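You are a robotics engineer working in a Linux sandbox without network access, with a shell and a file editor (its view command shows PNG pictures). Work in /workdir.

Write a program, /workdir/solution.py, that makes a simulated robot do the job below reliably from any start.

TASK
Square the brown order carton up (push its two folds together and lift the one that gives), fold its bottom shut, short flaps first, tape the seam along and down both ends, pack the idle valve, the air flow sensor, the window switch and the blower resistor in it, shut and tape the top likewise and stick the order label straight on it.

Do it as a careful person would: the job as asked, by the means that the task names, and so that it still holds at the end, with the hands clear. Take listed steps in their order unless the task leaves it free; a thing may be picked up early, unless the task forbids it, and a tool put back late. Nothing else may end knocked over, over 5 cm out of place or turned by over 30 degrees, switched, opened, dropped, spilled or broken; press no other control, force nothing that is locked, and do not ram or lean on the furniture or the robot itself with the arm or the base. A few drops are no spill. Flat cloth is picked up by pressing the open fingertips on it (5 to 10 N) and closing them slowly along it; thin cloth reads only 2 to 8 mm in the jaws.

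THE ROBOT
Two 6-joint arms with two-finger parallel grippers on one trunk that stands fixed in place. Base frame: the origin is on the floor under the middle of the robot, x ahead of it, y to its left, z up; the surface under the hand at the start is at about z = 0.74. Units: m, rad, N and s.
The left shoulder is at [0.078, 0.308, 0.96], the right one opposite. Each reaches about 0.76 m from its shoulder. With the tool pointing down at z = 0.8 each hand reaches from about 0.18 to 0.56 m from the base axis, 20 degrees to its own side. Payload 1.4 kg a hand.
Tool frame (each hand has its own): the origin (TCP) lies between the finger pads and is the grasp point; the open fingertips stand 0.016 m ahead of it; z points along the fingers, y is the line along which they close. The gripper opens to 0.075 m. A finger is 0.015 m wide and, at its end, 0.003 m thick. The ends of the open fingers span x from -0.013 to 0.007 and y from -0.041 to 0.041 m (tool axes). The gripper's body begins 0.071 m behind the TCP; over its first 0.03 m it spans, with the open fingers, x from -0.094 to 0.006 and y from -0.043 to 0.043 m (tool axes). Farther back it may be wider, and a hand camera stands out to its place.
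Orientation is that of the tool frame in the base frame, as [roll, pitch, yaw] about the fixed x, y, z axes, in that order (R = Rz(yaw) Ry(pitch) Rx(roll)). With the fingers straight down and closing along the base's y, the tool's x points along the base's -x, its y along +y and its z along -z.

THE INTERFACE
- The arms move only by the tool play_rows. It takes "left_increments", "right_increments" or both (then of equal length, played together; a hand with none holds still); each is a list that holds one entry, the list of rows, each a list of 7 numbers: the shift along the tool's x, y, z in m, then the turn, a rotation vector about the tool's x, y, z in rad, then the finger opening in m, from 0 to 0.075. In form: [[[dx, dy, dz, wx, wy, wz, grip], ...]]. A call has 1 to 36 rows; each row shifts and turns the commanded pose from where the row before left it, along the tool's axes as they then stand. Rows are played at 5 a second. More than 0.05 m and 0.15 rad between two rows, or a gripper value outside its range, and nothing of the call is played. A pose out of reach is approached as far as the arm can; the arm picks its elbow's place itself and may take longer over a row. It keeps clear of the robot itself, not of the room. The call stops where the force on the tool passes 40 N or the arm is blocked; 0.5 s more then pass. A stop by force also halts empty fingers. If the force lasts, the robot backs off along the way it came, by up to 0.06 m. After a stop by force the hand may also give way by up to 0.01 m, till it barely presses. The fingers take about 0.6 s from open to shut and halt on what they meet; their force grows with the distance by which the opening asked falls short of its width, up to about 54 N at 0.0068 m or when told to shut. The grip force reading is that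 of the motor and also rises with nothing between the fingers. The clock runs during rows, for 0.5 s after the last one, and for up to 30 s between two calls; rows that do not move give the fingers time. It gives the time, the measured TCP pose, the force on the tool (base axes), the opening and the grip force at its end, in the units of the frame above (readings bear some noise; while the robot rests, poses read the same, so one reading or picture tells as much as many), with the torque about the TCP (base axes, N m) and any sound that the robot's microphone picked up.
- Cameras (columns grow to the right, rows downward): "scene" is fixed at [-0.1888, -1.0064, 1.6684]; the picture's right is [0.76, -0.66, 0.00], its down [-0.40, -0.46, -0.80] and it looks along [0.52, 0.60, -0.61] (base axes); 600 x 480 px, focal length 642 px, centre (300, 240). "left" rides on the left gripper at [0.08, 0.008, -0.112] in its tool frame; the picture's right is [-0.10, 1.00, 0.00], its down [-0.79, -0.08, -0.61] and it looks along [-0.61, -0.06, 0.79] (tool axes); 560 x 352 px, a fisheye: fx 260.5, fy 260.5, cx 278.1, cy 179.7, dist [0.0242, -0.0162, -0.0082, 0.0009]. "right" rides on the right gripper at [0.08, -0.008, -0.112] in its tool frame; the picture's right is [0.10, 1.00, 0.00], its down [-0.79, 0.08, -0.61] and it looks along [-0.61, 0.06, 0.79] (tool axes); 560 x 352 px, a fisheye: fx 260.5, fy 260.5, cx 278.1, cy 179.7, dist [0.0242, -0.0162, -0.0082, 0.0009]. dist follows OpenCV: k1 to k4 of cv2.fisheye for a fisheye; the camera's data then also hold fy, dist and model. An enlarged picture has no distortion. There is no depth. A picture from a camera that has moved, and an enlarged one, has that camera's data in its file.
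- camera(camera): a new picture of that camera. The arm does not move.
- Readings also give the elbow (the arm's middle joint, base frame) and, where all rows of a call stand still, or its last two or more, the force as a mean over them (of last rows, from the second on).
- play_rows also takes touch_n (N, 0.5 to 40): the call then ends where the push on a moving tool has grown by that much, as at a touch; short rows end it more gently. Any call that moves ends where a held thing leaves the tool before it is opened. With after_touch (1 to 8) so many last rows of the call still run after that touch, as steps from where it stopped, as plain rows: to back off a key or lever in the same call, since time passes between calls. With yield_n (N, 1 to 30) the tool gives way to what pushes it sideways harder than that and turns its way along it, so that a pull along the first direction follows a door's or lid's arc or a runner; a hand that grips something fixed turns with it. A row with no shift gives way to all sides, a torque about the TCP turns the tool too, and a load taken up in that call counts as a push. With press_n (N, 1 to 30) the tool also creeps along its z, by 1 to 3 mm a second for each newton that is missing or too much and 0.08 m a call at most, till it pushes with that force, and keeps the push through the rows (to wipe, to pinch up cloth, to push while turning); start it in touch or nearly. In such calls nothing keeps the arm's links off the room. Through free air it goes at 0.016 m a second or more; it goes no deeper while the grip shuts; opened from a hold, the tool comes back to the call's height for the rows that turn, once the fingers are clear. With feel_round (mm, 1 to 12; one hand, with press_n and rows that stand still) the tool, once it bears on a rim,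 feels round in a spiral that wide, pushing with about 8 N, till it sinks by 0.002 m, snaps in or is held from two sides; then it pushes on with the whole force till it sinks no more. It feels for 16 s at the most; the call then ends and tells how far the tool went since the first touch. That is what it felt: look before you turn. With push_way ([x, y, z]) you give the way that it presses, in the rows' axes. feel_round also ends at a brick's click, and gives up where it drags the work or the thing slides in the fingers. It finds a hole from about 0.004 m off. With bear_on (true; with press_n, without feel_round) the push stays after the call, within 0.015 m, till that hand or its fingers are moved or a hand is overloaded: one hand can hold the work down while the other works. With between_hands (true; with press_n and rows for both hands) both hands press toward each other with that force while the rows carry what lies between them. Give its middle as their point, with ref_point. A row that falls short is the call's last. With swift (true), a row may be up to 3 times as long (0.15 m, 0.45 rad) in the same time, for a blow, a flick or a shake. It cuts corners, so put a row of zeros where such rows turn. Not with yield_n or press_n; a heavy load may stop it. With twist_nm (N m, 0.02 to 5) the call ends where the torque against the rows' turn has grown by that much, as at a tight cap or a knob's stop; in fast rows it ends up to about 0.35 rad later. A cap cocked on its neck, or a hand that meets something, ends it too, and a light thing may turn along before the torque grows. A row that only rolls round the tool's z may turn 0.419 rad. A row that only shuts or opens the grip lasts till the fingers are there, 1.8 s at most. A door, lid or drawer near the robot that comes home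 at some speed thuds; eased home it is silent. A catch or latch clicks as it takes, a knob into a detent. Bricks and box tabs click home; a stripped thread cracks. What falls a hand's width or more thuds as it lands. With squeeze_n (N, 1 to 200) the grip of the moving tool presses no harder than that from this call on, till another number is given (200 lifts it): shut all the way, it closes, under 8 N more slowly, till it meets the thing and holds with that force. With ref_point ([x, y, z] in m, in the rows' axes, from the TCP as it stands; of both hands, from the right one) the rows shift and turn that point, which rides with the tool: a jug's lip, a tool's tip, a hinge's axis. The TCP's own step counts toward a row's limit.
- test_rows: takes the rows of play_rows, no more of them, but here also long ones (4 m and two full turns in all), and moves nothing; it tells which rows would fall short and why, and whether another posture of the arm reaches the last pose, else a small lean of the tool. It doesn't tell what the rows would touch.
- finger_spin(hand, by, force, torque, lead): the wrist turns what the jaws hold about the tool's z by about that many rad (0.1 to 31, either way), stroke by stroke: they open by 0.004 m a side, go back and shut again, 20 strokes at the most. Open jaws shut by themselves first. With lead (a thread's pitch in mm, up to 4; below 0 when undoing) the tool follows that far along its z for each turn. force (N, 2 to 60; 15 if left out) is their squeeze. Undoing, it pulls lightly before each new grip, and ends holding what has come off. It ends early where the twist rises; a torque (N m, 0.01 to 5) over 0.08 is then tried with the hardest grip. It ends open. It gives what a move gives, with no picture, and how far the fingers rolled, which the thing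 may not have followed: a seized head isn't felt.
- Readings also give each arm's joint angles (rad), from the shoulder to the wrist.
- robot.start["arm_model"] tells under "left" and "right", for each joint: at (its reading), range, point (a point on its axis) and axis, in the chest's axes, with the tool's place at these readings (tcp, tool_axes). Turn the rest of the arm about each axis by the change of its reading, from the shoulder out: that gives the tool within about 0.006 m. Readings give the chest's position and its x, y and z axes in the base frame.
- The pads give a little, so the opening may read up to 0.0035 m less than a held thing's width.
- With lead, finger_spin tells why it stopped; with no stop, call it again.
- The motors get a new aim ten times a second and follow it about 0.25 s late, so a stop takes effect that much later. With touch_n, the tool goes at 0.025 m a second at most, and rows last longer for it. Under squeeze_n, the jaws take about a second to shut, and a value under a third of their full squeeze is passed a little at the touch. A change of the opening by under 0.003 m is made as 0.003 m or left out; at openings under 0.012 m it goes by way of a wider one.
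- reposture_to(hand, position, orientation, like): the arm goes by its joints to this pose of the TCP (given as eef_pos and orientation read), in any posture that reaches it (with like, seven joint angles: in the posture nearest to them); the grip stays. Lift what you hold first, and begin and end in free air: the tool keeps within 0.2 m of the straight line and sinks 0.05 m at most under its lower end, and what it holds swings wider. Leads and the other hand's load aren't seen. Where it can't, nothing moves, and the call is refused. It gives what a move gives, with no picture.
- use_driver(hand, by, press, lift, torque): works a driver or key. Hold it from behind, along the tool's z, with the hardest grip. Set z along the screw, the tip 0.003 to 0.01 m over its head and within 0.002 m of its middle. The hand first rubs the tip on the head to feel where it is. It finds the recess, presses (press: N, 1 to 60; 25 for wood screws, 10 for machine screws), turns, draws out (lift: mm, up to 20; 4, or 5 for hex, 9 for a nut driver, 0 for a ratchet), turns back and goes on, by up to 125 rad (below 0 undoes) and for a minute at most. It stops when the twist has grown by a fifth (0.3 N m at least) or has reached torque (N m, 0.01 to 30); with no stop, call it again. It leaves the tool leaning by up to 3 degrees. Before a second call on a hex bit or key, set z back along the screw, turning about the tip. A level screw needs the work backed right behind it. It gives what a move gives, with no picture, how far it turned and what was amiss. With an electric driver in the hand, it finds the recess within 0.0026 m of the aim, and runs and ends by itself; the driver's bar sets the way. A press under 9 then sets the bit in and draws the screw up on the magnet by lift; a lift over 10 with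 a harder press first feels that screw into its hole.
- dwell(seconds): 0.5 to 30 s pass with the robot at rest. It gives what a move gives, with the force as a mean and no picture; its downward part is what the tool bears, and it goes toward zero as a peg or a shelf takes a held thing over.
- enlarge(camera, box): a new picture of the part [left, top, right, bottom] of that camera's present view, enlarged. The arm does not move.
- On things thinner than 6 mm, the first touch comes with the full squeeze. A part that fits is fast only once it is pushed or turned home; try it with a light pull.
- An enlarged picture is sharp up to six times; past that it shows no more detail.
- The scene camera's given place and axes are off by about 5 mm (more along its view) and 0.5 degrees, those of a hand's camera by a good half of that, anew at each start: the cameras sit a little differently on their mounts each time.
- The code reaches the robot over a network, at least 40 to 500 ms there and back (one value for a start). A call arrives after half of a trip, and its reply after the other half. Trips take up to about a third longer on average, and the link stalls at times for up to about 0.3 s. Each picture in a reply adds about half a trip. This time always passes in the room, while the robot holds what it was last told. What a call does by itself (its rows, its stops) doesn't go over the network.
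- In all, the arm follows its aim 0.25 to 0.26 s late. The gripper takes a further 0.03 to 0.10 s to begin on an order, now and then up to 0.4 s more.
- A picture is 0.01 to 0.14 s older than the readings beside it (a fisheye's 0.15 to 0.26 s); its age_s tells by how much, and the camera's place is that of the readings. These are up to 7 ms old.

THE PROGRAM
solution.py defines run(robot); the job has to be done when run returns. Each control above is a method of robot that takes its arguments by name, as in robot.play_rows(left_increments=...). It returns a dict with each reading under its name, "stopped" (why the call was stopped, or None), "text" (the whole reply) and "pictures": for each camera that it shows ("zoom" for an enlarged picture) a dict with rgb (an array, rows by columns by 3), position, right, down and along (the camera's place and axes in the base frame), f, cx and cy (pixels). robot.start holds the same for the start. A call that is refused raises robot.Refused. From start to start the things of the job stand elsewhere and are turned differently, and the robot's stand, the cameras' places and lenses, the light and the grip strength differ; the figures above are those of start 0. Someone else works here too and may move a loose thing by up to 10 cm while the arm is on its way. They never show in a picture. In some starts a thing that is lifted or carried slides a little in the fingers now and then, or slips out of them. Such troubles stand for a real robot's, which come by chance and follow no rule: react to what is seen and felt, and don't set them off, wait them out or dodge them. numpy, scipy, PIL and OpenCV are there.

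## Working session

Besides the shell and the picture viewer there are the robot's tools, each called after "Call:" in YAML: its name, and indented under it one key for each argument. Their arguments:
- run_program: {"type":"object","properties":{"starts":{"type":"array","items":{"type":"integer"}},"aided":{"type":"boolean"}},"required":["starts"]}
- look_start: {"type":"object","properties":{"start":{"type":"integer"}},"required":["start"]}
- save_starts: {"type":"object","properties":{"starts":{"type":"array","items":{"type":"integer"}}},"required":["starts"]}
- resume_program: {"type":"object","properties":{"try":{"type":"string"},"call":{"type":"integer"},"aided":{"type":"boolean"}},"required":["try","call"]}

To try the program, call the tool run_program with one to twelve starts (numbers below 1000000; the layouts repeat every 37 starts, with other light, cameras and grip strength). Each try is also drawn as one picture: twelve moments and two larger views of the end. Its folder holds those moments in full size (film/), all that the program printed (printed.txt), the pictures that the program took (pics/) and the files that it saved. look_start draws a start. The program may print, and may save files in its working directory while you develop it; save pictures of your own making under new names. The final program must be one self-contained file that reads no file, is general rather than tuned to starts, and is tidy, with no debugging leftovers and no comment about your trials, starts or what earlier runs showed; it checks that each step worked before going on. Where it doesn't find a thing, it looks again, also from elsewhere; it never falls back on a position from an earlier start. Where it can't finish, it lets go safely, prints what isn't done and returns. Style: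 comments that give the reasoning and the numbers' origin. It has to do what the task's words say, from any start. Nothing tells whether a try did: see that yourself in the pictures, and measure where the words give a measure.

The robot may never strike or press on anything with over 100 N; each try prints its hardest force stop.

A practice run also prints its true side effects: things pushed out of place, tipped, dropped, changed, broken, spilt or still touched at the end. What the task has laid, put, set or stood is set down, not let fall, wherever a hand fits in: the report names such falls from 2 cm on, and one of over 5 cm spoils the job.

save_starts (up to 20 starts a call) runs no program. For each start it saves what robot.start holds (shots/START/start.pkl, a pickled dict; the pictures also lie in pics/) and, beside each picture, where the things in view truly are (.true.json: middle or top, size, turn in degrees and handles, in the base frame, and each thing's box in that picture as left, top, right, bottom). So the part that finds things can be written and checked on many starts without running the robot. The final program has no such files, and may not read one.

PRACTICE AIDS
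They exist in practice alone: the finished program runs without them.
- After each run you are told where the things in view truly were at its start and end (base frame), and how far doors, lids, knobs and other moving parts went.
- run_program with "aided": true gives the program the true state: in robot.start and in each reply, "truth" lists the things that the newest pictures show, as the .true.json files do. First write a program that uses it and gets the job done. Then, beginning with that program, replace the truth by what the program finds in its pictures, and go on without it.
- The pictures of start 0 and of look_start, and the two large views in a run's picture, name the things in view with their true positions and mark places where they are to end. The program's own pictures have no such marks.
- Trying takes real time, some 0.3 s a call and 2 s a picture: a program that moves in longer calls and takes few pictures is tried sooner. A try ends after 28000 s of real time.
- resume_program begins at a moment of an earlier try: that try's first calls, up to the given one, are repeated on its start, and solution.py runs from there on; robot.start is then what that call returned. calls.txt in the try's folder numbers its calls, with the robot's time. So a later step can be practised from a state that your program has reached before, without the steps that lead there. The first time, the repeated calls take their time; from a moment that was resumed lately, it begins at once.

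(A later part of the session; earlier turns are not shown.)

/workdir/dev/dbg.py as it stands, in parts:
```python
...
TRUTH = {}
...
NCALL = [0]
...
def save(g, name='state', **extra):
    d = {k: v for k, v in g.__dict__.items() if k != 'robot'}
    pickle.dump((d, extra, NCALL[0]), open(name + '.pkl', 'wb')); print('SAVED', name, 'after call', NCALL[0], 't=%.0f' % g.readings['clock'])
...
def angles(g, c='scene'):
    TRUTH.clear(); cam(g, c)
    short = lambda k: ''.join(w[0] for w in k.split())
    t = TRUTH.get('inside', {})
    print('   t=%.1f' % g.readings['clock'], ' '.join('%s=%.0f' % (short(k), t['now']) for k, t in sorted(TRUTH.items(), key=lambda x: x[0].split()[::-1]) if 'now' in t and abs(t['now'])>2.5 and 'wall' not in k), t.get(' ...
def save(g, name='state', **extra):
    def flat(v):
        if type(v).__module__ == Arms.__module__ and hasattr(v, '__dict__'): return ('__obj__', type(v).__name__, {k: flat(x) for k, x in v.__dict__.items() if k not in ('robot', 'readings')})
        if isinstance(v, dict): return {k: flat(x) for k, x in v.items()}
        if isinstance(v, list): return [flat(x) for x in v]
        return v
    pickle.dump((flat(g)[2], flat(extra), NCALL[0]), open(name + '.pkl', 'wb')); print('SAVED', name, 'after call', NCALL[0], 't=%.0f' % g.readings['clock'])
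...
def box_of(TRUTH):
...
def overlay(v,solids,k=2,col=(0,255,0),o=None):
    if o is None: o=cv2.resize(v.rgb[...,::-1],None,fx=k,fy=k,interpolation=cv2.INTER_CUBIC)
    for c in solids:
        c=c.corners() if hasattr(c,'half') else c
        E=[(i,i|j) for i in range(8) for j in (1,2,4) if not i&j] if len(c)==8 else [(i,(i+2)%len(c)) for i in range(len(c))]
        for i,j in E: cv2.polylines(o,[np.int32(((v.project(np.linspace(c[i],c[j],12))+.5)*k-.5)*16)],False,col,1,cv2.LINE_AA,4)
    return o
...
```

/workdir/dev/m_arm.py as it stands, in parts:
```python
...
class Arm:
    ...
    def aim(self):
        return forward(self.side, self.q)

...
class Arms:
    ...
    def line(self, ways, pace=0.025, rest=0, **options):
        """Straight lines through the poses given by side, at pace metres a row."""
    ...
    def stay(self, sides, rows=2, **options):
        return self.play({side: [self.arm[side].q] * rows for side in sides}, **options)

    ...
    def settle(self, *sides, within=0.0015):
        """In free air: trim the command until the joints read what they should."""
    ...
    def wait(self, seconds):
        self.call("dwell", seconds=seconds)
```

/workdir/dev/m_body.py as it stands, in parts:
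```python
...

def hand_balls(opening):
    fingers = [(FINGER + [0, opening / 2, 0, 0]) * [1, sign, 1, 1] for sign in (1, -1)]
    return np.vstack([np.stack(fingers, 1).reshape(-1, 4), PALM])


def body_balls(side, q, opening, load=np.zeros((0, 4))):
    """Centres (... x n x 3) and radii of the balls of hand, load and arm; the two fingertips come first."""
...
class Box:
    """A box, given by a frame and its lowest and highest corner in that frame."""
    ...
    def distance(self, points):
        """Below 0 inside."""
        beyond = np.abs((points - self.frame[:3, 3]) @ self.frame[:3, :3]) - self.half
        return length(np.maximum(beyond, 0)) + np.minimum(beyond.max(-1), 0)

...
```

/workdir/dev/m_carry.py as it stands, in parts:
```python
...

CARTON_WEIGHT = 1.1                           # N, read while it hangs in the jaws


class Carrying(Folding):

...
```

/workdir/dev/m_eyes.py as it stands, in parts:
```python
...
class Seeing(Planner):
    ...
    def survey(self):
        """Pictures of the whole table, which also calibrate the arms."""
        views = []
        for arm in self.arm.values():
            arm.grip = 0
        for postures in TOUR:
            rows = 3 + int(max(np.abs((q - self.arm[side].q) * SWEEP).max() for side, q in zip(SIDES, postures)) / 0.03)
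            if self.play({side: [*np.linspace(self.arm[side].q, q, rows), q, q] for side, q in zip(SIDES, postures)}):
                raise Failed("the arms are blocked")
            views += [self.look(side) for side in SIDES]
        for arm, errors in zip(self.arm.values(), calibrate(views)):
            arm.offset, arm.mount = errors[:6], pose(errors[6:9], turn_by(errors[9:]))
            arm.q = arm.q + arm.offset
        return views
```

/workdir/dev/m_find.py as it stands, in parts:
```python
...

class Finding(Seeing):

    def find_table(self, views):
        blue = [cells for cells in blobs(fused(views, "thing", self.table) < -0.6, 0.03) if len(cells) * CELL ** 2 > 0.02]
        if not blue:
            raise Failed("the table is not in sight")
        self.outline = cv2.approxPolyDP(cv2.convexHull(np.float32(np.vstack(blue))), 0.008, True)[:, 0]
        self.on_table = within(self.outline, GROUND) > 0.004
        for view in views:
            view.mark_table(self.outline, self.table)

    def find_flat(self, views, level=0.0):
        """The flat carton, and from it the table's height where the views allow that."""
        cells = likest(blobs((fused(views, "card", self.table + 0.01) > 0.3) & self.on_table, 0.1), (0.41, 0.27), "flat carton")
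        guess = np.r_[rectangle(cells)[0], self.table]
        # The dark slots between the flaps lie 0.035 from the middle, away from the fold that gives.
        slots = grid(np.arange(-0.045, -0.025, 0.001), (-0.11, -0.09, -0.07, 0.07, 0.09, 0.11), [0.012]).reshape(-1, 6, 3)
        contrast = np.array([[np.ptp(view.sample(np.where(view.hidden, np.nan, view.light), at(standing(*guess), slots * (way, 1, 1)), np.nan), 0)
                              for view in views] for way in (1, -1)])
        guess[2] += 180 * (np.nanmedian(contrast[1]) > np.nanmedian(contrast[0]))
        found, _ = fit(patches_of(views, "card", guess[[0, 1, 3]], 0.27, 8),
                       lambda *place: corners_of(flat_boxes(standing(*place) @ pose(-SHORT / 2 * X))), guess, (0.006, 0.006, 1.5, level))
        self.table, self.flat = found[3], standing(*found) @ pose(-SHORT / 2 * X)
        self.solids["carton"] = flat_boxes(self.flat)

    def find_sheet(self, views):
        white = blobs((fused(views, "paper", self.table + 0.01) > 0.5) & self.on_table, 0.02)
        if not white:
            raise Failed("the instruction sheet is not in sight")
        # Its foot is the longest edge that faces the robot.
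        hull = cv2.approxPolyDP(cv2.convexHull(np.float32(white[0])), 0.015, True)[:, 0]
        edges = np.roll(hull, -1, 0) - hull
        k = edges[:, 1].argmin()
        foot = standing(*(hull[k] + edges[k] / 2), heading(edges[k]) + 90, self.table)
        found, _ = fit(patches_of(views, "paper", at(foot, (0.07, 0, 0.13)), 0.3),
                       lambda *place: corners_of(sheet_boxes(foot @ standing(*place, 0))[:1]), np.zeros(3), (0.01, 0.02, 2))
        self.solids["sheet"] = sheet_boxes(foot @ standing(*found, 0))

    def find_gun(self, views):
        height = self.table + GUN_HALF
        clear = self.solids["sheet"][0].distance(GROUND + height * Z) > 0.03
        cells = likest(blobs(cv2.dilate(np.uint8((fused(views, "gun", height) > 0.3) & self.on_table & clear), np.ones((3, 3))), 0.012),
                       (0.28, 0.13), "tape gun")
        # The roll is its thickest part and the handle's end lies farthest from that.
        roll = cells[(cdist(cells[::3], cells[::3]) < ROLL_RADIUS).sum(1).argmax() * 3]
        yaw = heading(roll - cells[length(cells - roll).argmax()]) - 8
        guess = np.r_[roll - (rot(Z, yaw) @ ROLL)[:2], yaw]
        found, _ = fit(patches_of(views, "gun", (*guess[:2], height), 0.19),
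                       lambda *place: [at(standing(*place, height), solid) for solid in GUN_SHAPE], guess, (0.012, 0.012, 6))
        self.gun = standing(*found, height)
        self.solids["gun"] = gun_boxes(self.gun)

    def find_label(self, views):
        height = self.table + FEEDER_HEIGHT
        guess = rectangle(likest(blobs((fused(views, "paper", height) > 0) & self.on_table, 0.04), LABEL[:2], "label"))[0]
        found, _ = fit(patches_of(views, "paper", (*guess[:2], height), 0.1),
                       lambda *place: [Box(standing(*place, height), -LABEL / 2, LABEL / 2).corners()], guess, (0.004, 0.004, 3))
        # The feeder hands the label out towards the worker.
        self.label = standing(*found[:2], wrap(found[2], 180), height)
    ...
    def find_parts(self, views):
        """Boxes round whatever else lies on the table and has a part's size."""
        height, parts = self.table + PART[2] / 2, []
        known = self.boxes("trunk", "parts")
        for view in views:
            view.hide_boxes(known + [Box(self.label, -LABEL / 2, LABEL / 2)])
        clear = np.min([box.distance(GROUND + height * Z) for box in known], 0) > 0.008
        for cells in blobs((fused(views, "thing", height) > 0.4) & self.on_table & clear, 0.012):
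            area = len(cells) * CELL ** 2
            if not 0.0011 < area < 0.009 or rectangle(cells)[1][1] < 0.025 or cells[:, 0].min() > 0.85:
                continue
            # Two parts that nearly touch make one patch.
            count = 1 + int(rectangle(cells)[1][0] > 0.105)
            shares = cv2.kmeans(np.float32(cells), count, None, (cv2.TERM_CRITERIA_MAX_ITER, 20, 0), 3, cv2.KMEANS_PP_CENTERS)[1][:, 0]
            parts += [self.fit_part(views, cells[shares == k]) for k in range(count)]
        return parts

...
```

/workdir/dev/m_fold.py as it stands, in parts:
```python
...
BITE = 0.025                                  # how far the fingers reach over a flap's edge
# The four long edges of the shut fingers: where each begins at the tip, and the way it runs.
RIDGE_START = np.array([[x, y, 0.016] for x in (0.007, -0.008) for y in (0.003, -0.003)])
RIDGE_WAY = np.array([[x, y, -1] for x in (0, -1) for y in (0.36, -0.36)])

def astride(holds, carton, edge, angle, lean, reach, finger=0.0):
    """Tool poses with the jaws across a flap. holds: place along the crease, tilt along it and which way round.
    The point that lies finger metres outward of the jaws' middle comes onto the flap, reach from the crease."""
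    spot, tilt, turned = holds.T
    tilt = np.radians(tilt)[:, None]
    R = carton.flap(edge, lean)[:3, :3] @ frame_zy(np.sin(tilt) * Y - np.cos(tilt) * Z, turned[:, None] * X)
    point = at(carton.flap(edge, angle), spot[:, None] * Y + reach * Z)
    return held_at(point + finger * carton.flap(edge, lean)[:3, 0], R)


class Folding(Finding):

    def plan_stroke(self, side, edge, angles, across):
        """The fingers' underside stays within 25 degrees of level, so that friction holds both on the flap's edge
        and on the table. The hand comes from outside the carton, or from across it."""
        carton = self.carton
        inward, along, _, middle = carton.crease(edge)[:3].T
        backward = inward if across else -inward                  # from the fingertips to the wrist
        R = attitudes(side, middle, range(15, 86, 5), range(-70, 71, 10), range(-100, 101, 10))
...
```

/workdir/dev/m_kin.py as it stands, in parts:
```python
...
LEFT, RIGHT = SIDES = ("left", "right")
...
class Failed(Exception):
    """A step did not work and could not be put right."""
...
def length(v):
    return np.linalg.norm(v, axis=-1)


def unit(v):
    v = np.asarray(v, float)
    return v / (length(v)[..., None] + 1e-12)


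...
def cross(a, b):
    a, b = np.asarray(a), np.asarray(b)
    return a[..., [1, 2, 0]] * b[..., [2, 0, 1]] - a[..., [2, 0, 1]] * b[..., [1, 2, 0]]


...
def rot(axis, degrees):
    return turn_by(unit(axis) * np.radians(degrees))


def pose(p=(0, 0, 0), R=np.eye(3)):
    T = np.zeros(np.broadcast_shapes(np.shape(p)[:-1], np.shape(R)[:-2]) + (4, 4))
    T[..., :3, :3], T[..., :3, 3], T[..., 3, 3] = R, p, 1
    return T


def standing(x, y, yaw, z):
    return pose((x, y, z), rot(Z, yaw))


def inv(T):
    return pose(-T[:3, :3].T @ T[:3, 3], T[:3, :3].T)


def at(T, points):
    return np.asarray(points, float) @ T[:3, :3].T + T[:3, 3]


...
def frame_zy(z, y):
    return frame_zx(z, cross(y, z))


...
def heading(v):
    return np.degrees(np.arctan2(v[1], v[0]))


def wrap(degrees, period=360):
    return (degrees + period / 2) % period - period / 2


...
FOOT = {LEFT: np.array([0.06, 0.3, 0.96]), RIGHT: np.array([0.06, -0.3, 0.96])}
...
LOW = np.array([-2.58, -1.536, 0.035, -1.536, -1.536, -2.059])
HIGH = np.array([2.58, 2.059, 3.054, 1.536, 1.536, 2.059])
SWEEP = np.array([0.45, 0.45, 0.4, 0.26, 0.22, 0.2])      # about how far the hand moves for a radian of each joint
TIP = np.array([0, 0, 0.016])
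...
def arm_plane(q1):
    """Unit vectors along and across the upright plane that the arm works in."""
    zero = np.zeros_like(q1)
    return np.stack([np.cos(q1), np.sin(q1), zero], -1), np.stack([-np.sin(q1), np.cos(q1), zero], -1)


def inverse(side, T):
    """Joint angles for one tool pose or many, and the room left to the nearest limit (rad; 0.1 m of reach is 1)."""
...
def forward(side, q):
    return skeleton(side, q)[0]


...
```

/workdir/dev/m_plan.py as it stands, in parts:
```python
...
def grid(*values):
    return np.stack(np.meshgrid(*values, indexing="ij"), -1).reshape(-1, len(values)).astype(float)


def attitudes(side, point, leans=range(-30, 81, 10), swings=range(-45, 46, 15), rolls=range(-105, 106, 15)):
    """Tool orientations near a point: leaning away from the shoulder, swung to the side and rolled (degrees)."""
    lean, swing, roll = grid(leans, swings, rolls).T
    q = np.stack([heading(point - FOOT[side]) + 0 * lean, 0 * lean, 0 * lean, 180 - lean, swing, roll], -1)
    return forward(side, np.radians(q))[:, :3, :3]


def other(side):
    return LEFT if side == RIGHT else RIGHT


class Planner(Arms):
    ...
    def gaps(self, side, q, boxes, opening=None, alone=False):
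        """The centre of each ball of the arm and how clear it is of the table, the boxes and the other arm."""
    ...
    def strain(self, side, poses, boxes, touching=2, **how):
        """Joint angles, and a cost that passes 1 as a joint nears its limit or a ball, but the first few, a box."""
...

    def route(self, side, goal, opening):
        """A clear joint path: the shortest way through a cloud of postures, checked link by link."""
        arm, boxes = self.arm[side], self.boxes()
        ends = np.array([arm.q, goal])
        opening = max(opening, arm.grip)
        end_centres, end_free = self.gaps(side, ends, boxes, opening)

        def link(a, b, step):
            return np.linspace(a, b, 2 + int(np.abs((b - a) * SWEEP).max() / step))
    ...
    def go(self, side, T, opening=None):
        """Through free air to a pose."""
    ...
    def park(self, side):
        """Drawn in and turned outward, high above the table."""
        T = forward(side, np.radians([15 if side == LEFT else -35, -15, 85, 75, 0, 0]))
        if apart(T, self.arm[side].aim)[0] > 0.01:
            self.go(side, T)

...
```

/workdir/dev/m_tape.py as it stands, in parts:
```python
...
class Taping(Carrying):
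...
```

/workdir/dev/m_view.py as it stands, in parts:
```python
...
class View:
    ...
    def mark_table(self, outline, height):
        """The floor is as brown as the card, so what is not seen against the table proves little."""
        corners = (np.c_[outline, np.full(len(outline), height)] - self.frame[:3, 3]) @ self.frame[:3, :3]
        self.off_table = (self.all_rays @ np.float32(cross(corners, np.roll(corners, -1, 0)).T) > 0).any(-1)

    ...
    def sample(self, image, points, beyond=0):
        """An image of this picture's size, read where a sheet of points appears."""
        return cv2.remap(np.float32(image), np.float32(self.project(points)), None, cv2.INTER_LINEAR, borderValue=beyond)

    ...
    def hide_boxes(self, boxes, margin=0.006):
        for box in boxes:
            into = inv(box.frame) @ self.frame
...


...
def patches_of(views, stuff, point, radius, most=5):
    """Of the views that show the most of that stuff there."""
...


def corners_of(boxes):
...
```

```bash
cd /workdir && cat > dev/m_carton.py <<'E'

# ------------------------------------------------------------------ the carton
# Sizes between the creases, as measured on the carton; its weight in N as read while it hangs in the jaws.

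LONG, SHORT, WALL, FLAP, CARD, CARTON_WEIGHT = 0.24, 0.17, 0.101, 0.085, 0.004, 1.1
NEAR, FAR = ENDS = ("near", "far")
INWARD = {NEAR: 0, RIGHT: 90, FAR: 180, LEFT: 270}


class Carton:
    """The opened carton. Its frame lies amid the creases of the end in work, x along the seam, z out of that end.
    Its height runs from there to the other end, with that end's flaps while they are open."""

    def __init__(self, frame, height, shear=0.0, folded=None):
        self.frame, self.height, self.shear = frame, height, shear
        self.folded = dict(folded or dict.fromkeys(INWARD, 0.0))

    @property
    def middle(self):
        return at(self.frame, -WALL / 2 * Z)

    def moved(self, x=0.0, y=0.0, yaw=0.0, shear=0.0):
        move = standing(x, y, yaw, 0)
        return Carton(pose(self.middle) @ move @ pose(-self.middle) @ self.frame, self.height, self.shear + shear, self.folded)

    def crease(self, edge):
        """A frame on a flap's crease, x inward. The short flaps are creased one thickness lower."""
        R, shear = rot(Z, INWARD[edge]), rot(Z, self.shear)
        if edge in ENDS:
            return self.frame @ pose(R @ (-LONG / 2, 0, -CARD), shear @ R)
        return self.frame @ pose(shear @ R @ (-SHORT / 2, 0, 0), R)

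    def flap(self, edge, angle=None):
        """That frame turned with the flap, which runs along its z."""
        return self.crease(edge) @ pose(R=rot(Y, self.folded[edge] if angle is None else angle))

    def boxes(self, **angles):
        boxes = []
        for edge in INWARD:
            crease, half = self.crease(edge), np.array([CARD, SHORT if edge in ENDS else LONG, 0]) / 2
            depth = self.height - 2 * CARD * (edge in ENDS)
            flap = crease @ pose(R=rot(Y, angles.get(edge, self.folded[edge])))
            boxes += [Box(crease, -half - depth * Z, half), Box(flap, -half, half + FLAP * Z)]
        return boxes
E
python3 - <<'E'
s=open('/workdir/dev/m_carry.py').read()
s=s.replace('''
CARTON_WEIGHT = 1.1                           # N, read while it hangs in the jaws

''','')
open('/workdir/dev/m_carry.py','w').write(s)
s=open('/workdir/dev/m_fold.py').read()
a=s.index('# The four long edges');b=s.index('\n\ndef astride')
rid=s[a:b];s=s[:a]+s[b:]
s=s.replace('class Folding(Finding)','class Folding(Erecting)')
open('/workdir/dev/m_fold.py','w').write(s)
s=open('/workdir/dev/m_body.py').read()
s=s.replace('\n\ndef hand_balls',rid+'\n\ndef hand_balls');open('/workdir/dev/m_body.py','w').write(s)
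s=open('/workdir/dev/m_plan.py').read()
s=s.replace('''def other(side):''','''def rise(R, normal):
    """By how many degrees the shut fingers rise from a face that their tips touch."""
    return np.degrees(np.arcsin((unit(RIDGE_WAY) @ np.swapaxes(R, -1, -2) @ normal).min(-1)))


def poking(point, R, normal):
    """Tool poses that put the foremost corner of the shut fingertips on a point of a face."""
    corners = RIDGE_START @ np.swapaxes(R, 1, 2)
    return pose(point - corners[np.arange(len(R)), (corners @ normal).argmin(1)], R)


def other(side):''')
s=s.replace('''    def route(self''','''    def easiest(self, side, options, moves, boxes, liking=0, **how):
        """The option that is best at its worst when it is carried through these moves, and that cost."""
        costs = np.zeros(len(options))
        for k, move in enumerate(moves):
            hopeful = np.argsort(costs + liking)[:600 if k else None]
            costs[np.setdiff1d(np.arange(len(costs)), hopeful)] = np.inf
            costs[hopeful] = np.maximum(costs[hopeful], self.strain(side, move @ options[hopeful], boxes, **how)[1])
        return options[(costs + liking).argmin()], (costs + liking).min()

    def route(self''')
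s=s.replace("[15 if side == LEFT else -35, -15, 85, 75, 0, 0]","[-5 if side == LEFT else -35, -15, 85, 75, 0, 0]")
open('/workdir/dev/m_plan.py','w').write(s)
s=open('/workdir/dev/m_eyes.py').read()
s=s.replace('''            arm.q = arm.q + arm.offset
        return views
''','''            arm.q = arm.q + arm.offset
        self.eye = {view.name: (inv(self.arm[view.name].tool) @ view.frame, view, ~view.hidden) for view in views[-2:]}
        return views

    def share_seen(self, side, tools, points):
        """How many of these points the hand's camera shows beside the fingers, for each tool pose."""
        mount, view, clear = self.eye[side]
        cameras = tools @ mount
        local = (points - cameras[:, None, :3, 3]) @ cameras[:, :3, :3]
        return view.sample(clear, at(view.frame, local)).mean(1)

    def look_at(self, side, points, distance, again=0):
        """Move the hand no more than it takes to see the points from above, and look. Each time again it goes elsewhere."""
        arm, middle = self.arm[side], points.mean(0)
        random = np.random.default_rng(again)
        q = np.clip(arm.q + random.normal(0, 0.7, (6000, 6)) * random.uniform(size=(6000, 1)), LOW + 0.1, HIGH - 0.1)
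        tools = forward(side, q)
        way = middle - (tools @ self.eye[side][0])[:, :3, 3]
        travel = np.abs((q - arm.q) * SWEEP).max(1)
        costs = (2 * np.abs(travel - 0.2 * (again > 0)) - 3 * self.share_seen(side, tools, points) + 1.5 * unit(way)[:, 2]
                 + 2 * np.log(length(way) / distance) ** 2 + 10 * (q[:, 2] < 0.6))
        good = np.argsort(costs)[:500]
        cramped = self.gaps(side, q[good], self.boxes())[1].min(1) < 0.035
        self.go(side, tools[good[cramped.argmin()]])
        return self.look(side)
''')
open('/workdir/dev/m_eyes.py','w').write(s)
s=open('/workdir/dev/m_find.py').read()
s=s.replace('''class Finding(Seeing):
''','''class Finding(Seeing):

    outline = None                            # of the table

    def look(self, side):
        view = super().look(side)
        if self.outline is not None:
            view.mark_table(self.outline, self.table)
        return view

    def find_all(self):
        views = self.survey()
        self.find_table(views)
        self.find_flat(views, level=0.008)
        self.find_sheet(views)
        self.find_gun(views)
        self.find_label(views)
        self.solids["parts"] = self.find_parts(views)

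    def expect(self, carton):
        self.carton, self.solids["carton"] = carton, carton.boxes()

    def view_carton(self, again):
        """Pictures from each hand that has the carton in sight; a free hand goes to look if none has it whole."""
        points = np.vstack(corners_of(self.solids["carton"]))
        shares = {side: self.share_seen(side, arm.aim[None], points)[0] for side, arm in self.arm.items()}
        views = []
        if again or max(shares.values()) < 0.8:
            side = RIGHT if again % 2 and not len(self.arm[RIGHT].load) else LEFT
            views.append(self.look_at(side, points, 0.38, again))
            del shares[side]
        return views + [self.look(side) for side in shares if shares[side] > 0.4]

    def find_carton(self, shear=2.0):
        """Put right where the carton stands and how far it is out of square."""
        for again in range(3):
            views = self.view_carton(again)
            for view in views:
                view.hide_boxes([box for box in self.boxes("carton", "sheet", "trunk")
                                 if box.distance(view.frame[:3, 3]) < length(self.carton.middle - view.frame[:3, 3]) + 0.05])
            self.patches, carton = patches_of(views, "card", self.carton.middle, 0.25), self.carton
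            for spread in ((0.012, 0.012, 4, shear), (0.05, 0.05, 15, shear), (0.006, 0.006, 3, shear)):
                change, match = fit(self.patches, lambda *move: corners_of(carton.moved(*move).boxes()), np.zeros(4), spread)
                carton = carton.moved(*change)
                if match > 0.95 and length(change[:2]) < 0.025:
                    break
            seen(self, views, carton, match)
            if match > 0.88:
                return self.expect(carton)
        raise Failed("the carton does not stand as it should")
''')
s=s.replace("cells[:, 0].min() > 0.85","min(length(cells[0] - FOOT[side][:2]) for side in SIDES) > 0.76")
open('/workdir/dev/m_find.py','w').write(s)
E
cat > dev/m_erect.py <<'E'

# ------------------------------------------------------------------ squaring the carton and turning it over

def tilted(flat, inward):
    """Orientations of a fingertip that lies along a fold of the flat carton, and how unlike the best one each is."""
    tilt, aside, twist, turned = grid(range(20, 51, 5), range(-50, 51, 5), range(-30, 31, 15), (1, -1)).T
    pointing = inward * np.tan(np.radians(tilt))[:, None] * X + np.tan(np.radians(aside))[:, None] * Y - Z
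    R = flat[:3, :3] @ frame_zy(pointing, turned[:, None] * arm_plane(np.radians(twist))[0])
    return R, ((tilt - 30) / 25) ** 2 + (aside / 60) ** 2 + (twist / 45) ** 2


def fold_arc(flat, angle, radius=SHORT):
    """How the fold that gives has moved when the carton has opened by that angle."""
    return pose(flat[:3, :3] @ (rot(Y, -angle) @ (radius * X) - SHORT * X))


class Erecting(Finding):

    def plan_opening(self, flat):
        """The hand that lifts, its pose in the groove under the raised fold, the other's pose behind the lower fold, and the cost."""
        along = flat[:3, 0]
        lifter = RIGHT if along[1] < 0.3 else LEFT
        boxes, up = self.boxes("carton"), pose(0.03 * Z)
        R, liking = tilted(flat, 1)
        stop, first = self.easiest(other(lifter), poking(at(flat, (-LONG / 2 - 0.009, 0, 0)), R, Z), [pose(), up], boxes, liking,
                                   touching=4, opening=0, alone=True)
        R, liking = tilted(flat, -1)
        moves = [fold_arc(flat, angle) for angle in (90, 0, 45, 140)] + [pose(0.016 * along)]
        groove, second = self.easiest(lifter, poking(at(flat, (LONG / 2 + SHORT - 0.003, 0, 0.003)), R, Z), moves, boxes, liking,
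                                      touching=4, opening=0, alone=True)
        return lifter, groove, stop, max(first, second)

    def open_carton(self):
        """One fingertip stands behind the lower fold. The other pushes the raised fold towards it and lifts it."""
        flat, along = self.flat, self.flat[:3, 0]
        lifter, groove, stop, cost = self.plan_opening(flat)
        stopper = other(lifter)
        note(self, lifter, [groove], [cost]); note(self, stopper, [stop], [cost])
        self.go(stopper, pose(0.03 * Z) @ stop, 0)
        self.go(lifter, pose(0.016 * along + 0.03 * Z) @ groove, 0)
        self.settle(*SIDES)
        self.line({stopper: stop, lifter: pose(0.016 * along) @ groove}, pace=0.008, push={stopper: -4 * Z})
        trace(self, stopper, 'stop'); trace(self, lifter, 'down')
        self.line({lifter: groove}, pace=0.004)
        # The fold gives from about 10 N on; the wider the carton opens, the less it takes.
        self.stay(SIDES, 5, push={lifter: -14 * along, stopper: 10 * along - 5 * Z})
        for angle, force in ((6, 14), (15, 10), (30, 6), (50, 5), (65, 5), (80, 5)):
            inward = flat[:3, :3] @ rot(Y, -angle) @ -X
            self.line({lifter: fold_arc(flat, angle) @ groove, stopper: stop}, pace=0.004 if angle < 20 else 0.01,
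                      push={lifter: force * inward + 1.5 * cross(inward, flat[:3, 1]) * -1, stopper: -0.7 * force * (inward @ along) * along - 4 * Z})
            trace(self, lifter, angle)
        self.line({stopper: [pose(0.025 * Z - 0.015 * along) @ stop, pose(0.07 * Z - 0.07 * along) @ stop]}, push={stopper: 0 * Z})
        self.solids["carton"] = [Box(flat, (-0.13, -0.14, 0), (0.15, 0.14, 0.18))]
        self.park(stopper)
        self.lean_over(lifter, groove, flat, 138, 20)

    def lean_over(self, side, groove, flat, until, seconds):
        """The corners spring back by some 45 degrees, so the carton is held leaning that far past square.
        The fingertip bears down on it, or it would slide away instead."""
        def on_top(angle):
            return pose(0.003 * Z - 0.01 * flat[:3, 0]) @ fold_arc(flat, angle) @ groove

        self.line({side: on_top(85)}, pace=0.008, push={side: -9 * Z})
        self.line({side: [on_top(angle) for angle in np.linspace(95, until, 5)]}, pace=0.01, push={side: -3 * Z})
        self.wait(seconds)
        trace(self, side, until)
        self.line({side: [on_top(angle) for angle in np.linspace(until, 105, 4)] + [pose(0.035 * Z) @ on_top(95)]}, pace=0.012, push={side: 0 * Z})
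        self.expect(Carton(flat @ pose((0, -WALL / 2, (SHORT + CARD) / 2), rot(X, 90)), WALL + FLAP))

    def plan_turn(self, carton, pivot, goal):
        """Where the fingertips go on the short walls, the moves that they make together, and the cost."""
        start, end, axis = at(carton.frame, pivot), at(goal, pivot), carton.frame[:3, 0]
        reach = max(length(cross(corners - start, axis)).max() for corners in corners_of(carton.boxes()))
        turn = rot(Z, heading(goal[:3, 0]) - heading(axis))
        moves = [pose(), *(pose(point, turn) @ pose(-start) for point in ((*end[:2], self.table + reach + 0.015), end))]
        tips, costs = {}, []
        for side in SIDES:
            outward = axis * np.sign(axis[1]) * np.sign(FOOT[side][1])
            spot = start + (LONG + CARD) / 2 * outward
            R = attitudes(side, spot, range(-30, 81, 10), range(-70, 71, 10))
            R = R[rise(R, outward) > 8]
            # The carton swings round, so the hand keeps behind the whole plane of its wall.
            balls = hand_balls(0)[6:]
            R = R[(((balls[:, :3] - TIP) @ np.swapaxes(R, 1, 2)) @ outward - balls[:, 3]).min(1) > 0.008]
            off = pose(0.025 * outward)
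            tips[side], cost = self.easiest(side, poking(spot, R, outward), moves + [off, moves[-1] @ off], self.boxes("carton"),
                                            (np.minimum(rise(R, outward) - 25, 0) / 25) ** 2, opening=0, alone=True)
            costs.append(cost)
        return tips, moves, max(costs)

    def turn_over(self, pivot, goal):
        """Two fingertips take the carton by its short walls, off its balance, and lift: it swings round a quarter turn."""
        carton = self.carton
        tips, moves, cost = self.plan_turn(carton, pivot, goal)
        outward = {side: unit(at(tips[side], TIP) - at(carton.frame, pivot)) @ carton.frame[:3, 0] * carton.frame[:3, 0] for side in SIDES}
        for side in SIDES[::-1]:
            note(self, side, [tips[side]], [cost])
            self.go(side, pose(0.025 * outward[side]) @ tips[side], 0)
        self.settle(*SIDES)
        self.line(tips, pace=0.005)
        self.stay(SIDES, 4, push={side: -5 * outward[side] for side in SIDES})
        for arm in self.arm.values():
            arm.weight, arm.weight_at = CARTON_WEIGHT / 2, TIP
        outward = {side: moves[1][:3, :3] @ outward[side] for side in SIDES}
        self.line({side: moves[1] @ tips[side] for side in SIDES}, pace=0.008, rest=5, push={side: -5 * outward[side] for side in SIDES})
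        trace(self, LEFT, 'up'); trace(self, RIGHT, 'up')
        self.line({side: moves[2] @ tips[side] for side in SIDES}, pace=0.006)
        for arm in self.arm.values():
            arm.weight = 0
        self.stay(SIDES, 4, push=dict.fromkeys(SIDES, 0 * Z))
        self.line({side: pose(0.025 * outward[side]) @ moves[2] @ tips[side] for side in SIDES}, pace=0.012)
        self.expect(Carton(goal, carton.height, carton.shear, carton.folded))
E
cat > dev/x_fold.py <<'E'
import sys
DRY='dry' in sys.argv[0]
def say(*a,**k): print(*a,file=sys.stderr if DRY else sys.stdout,**k)
def show(side,way,w,tag=''):
    say(tag,[tuple(int(v) for v in np.degrees([np.pi-q[1:4].sum(),q[4],q[5]]).round()) for q in inverse(side,np.array(way))[0]])
def why(g,side,way,boxes,opening=None):
    out=[]
    for k,T in enumerate(way):
        q,room=inverse(side,T); c,r=body_balls(side,q,g.arm[side].grip if opening is None else opening,g.arm[side].load)
        bx=boxes[k] if isinstance(boxes[0],list) else boxes
        D=np.array([b.distance(c)-r for b in bx]+[g.gaps(side,q,[],opening)[1]])[:,2:]; i,j=np.unravel_index(D.argmin(),D.shape)
        out.append('room %.2f box%d ball%d %.0f'%(room,i,j+2,1000*D.min()))
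    say(' | '.join(out))
def note(g,side,way,costs): show(side,way,0,sys._getframe(1).f_code.co_name+' '+side+str(np.round(costs,2)))
TRACE=True
def trace(g,side,tag):
    if TRACE:
        a=g.arm[side]; print('  ',side[0],tag,'err',((at(a.tool,a.push_at)-at(a.aim,a.push_at))*1000).round(),a.force.round(),end=''); angles(g) if TRACE>1 else print()
def truth_line():
    short = lambda k: ''.join(w[0] for w in k.split())
    return ' '.join('%s=%.0f' % (short(k), t['now']) for k, t in sorted(TRUTH.items(), key=lambda x: x[0].split()[::-1]) if 'now' in t and abs(t['now'])>2.5 and k not in ('back wall','right wall'))
def seen(g,views,c,match):
    B=box_of(TRUTH)
    print('  seen [%d] t=%.0f match %.3f'%(NCALL[0],g.readings['clock'],match),c.middle.round(3),'yaw %.1f shear %.1f'%(heading(c.frame[:3,0]),c.shear),'moved',((c.middle-g.carton.middle)*1000).round()[:2],'| true',truth_line(),*([] if B is None else [((c.middle-B[:3,3])*1000).round(),wrap(heading(c.frame[:3,0])-heading(B[:3,0]),180).round(1)])); TRUTH.clear()
    cv2.imwrite('seen%04d.jpg'%NCALL[0],np.hstack([overlay(v,c.boxes(),1) for v in views]))
E
echo m_kin m_arm m_body m_plan m_view m_eyes m_carton m_things m_find m_erect m_fold m_carry m_tape dbg x_fold > dev/mods
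cat > tmp/run.py <<'E'
def run(robot):
    global TRACE
    TRACE=2
    g=Taping(robot); g.find_all(); save(g,'found'); print('parts',[b.frame[:2,3].round(2) for b in g.solids['parts']])
    g.open_carton(); g.find_carton(6); save(g,'open')
    c=g.carton; goal=pose((*(c.middle+.01*c.frame[:3,2])[:2],g.table+c.height),c.frame[:3,:3]@rot(X,-90))
    g.turn_over((0,0,-.019),goal); g.find_carton(4); save(g,'up')
E
dev/mk.sh $(cat dev/mods) < tmp/run.py
```

```text
(no output)
```

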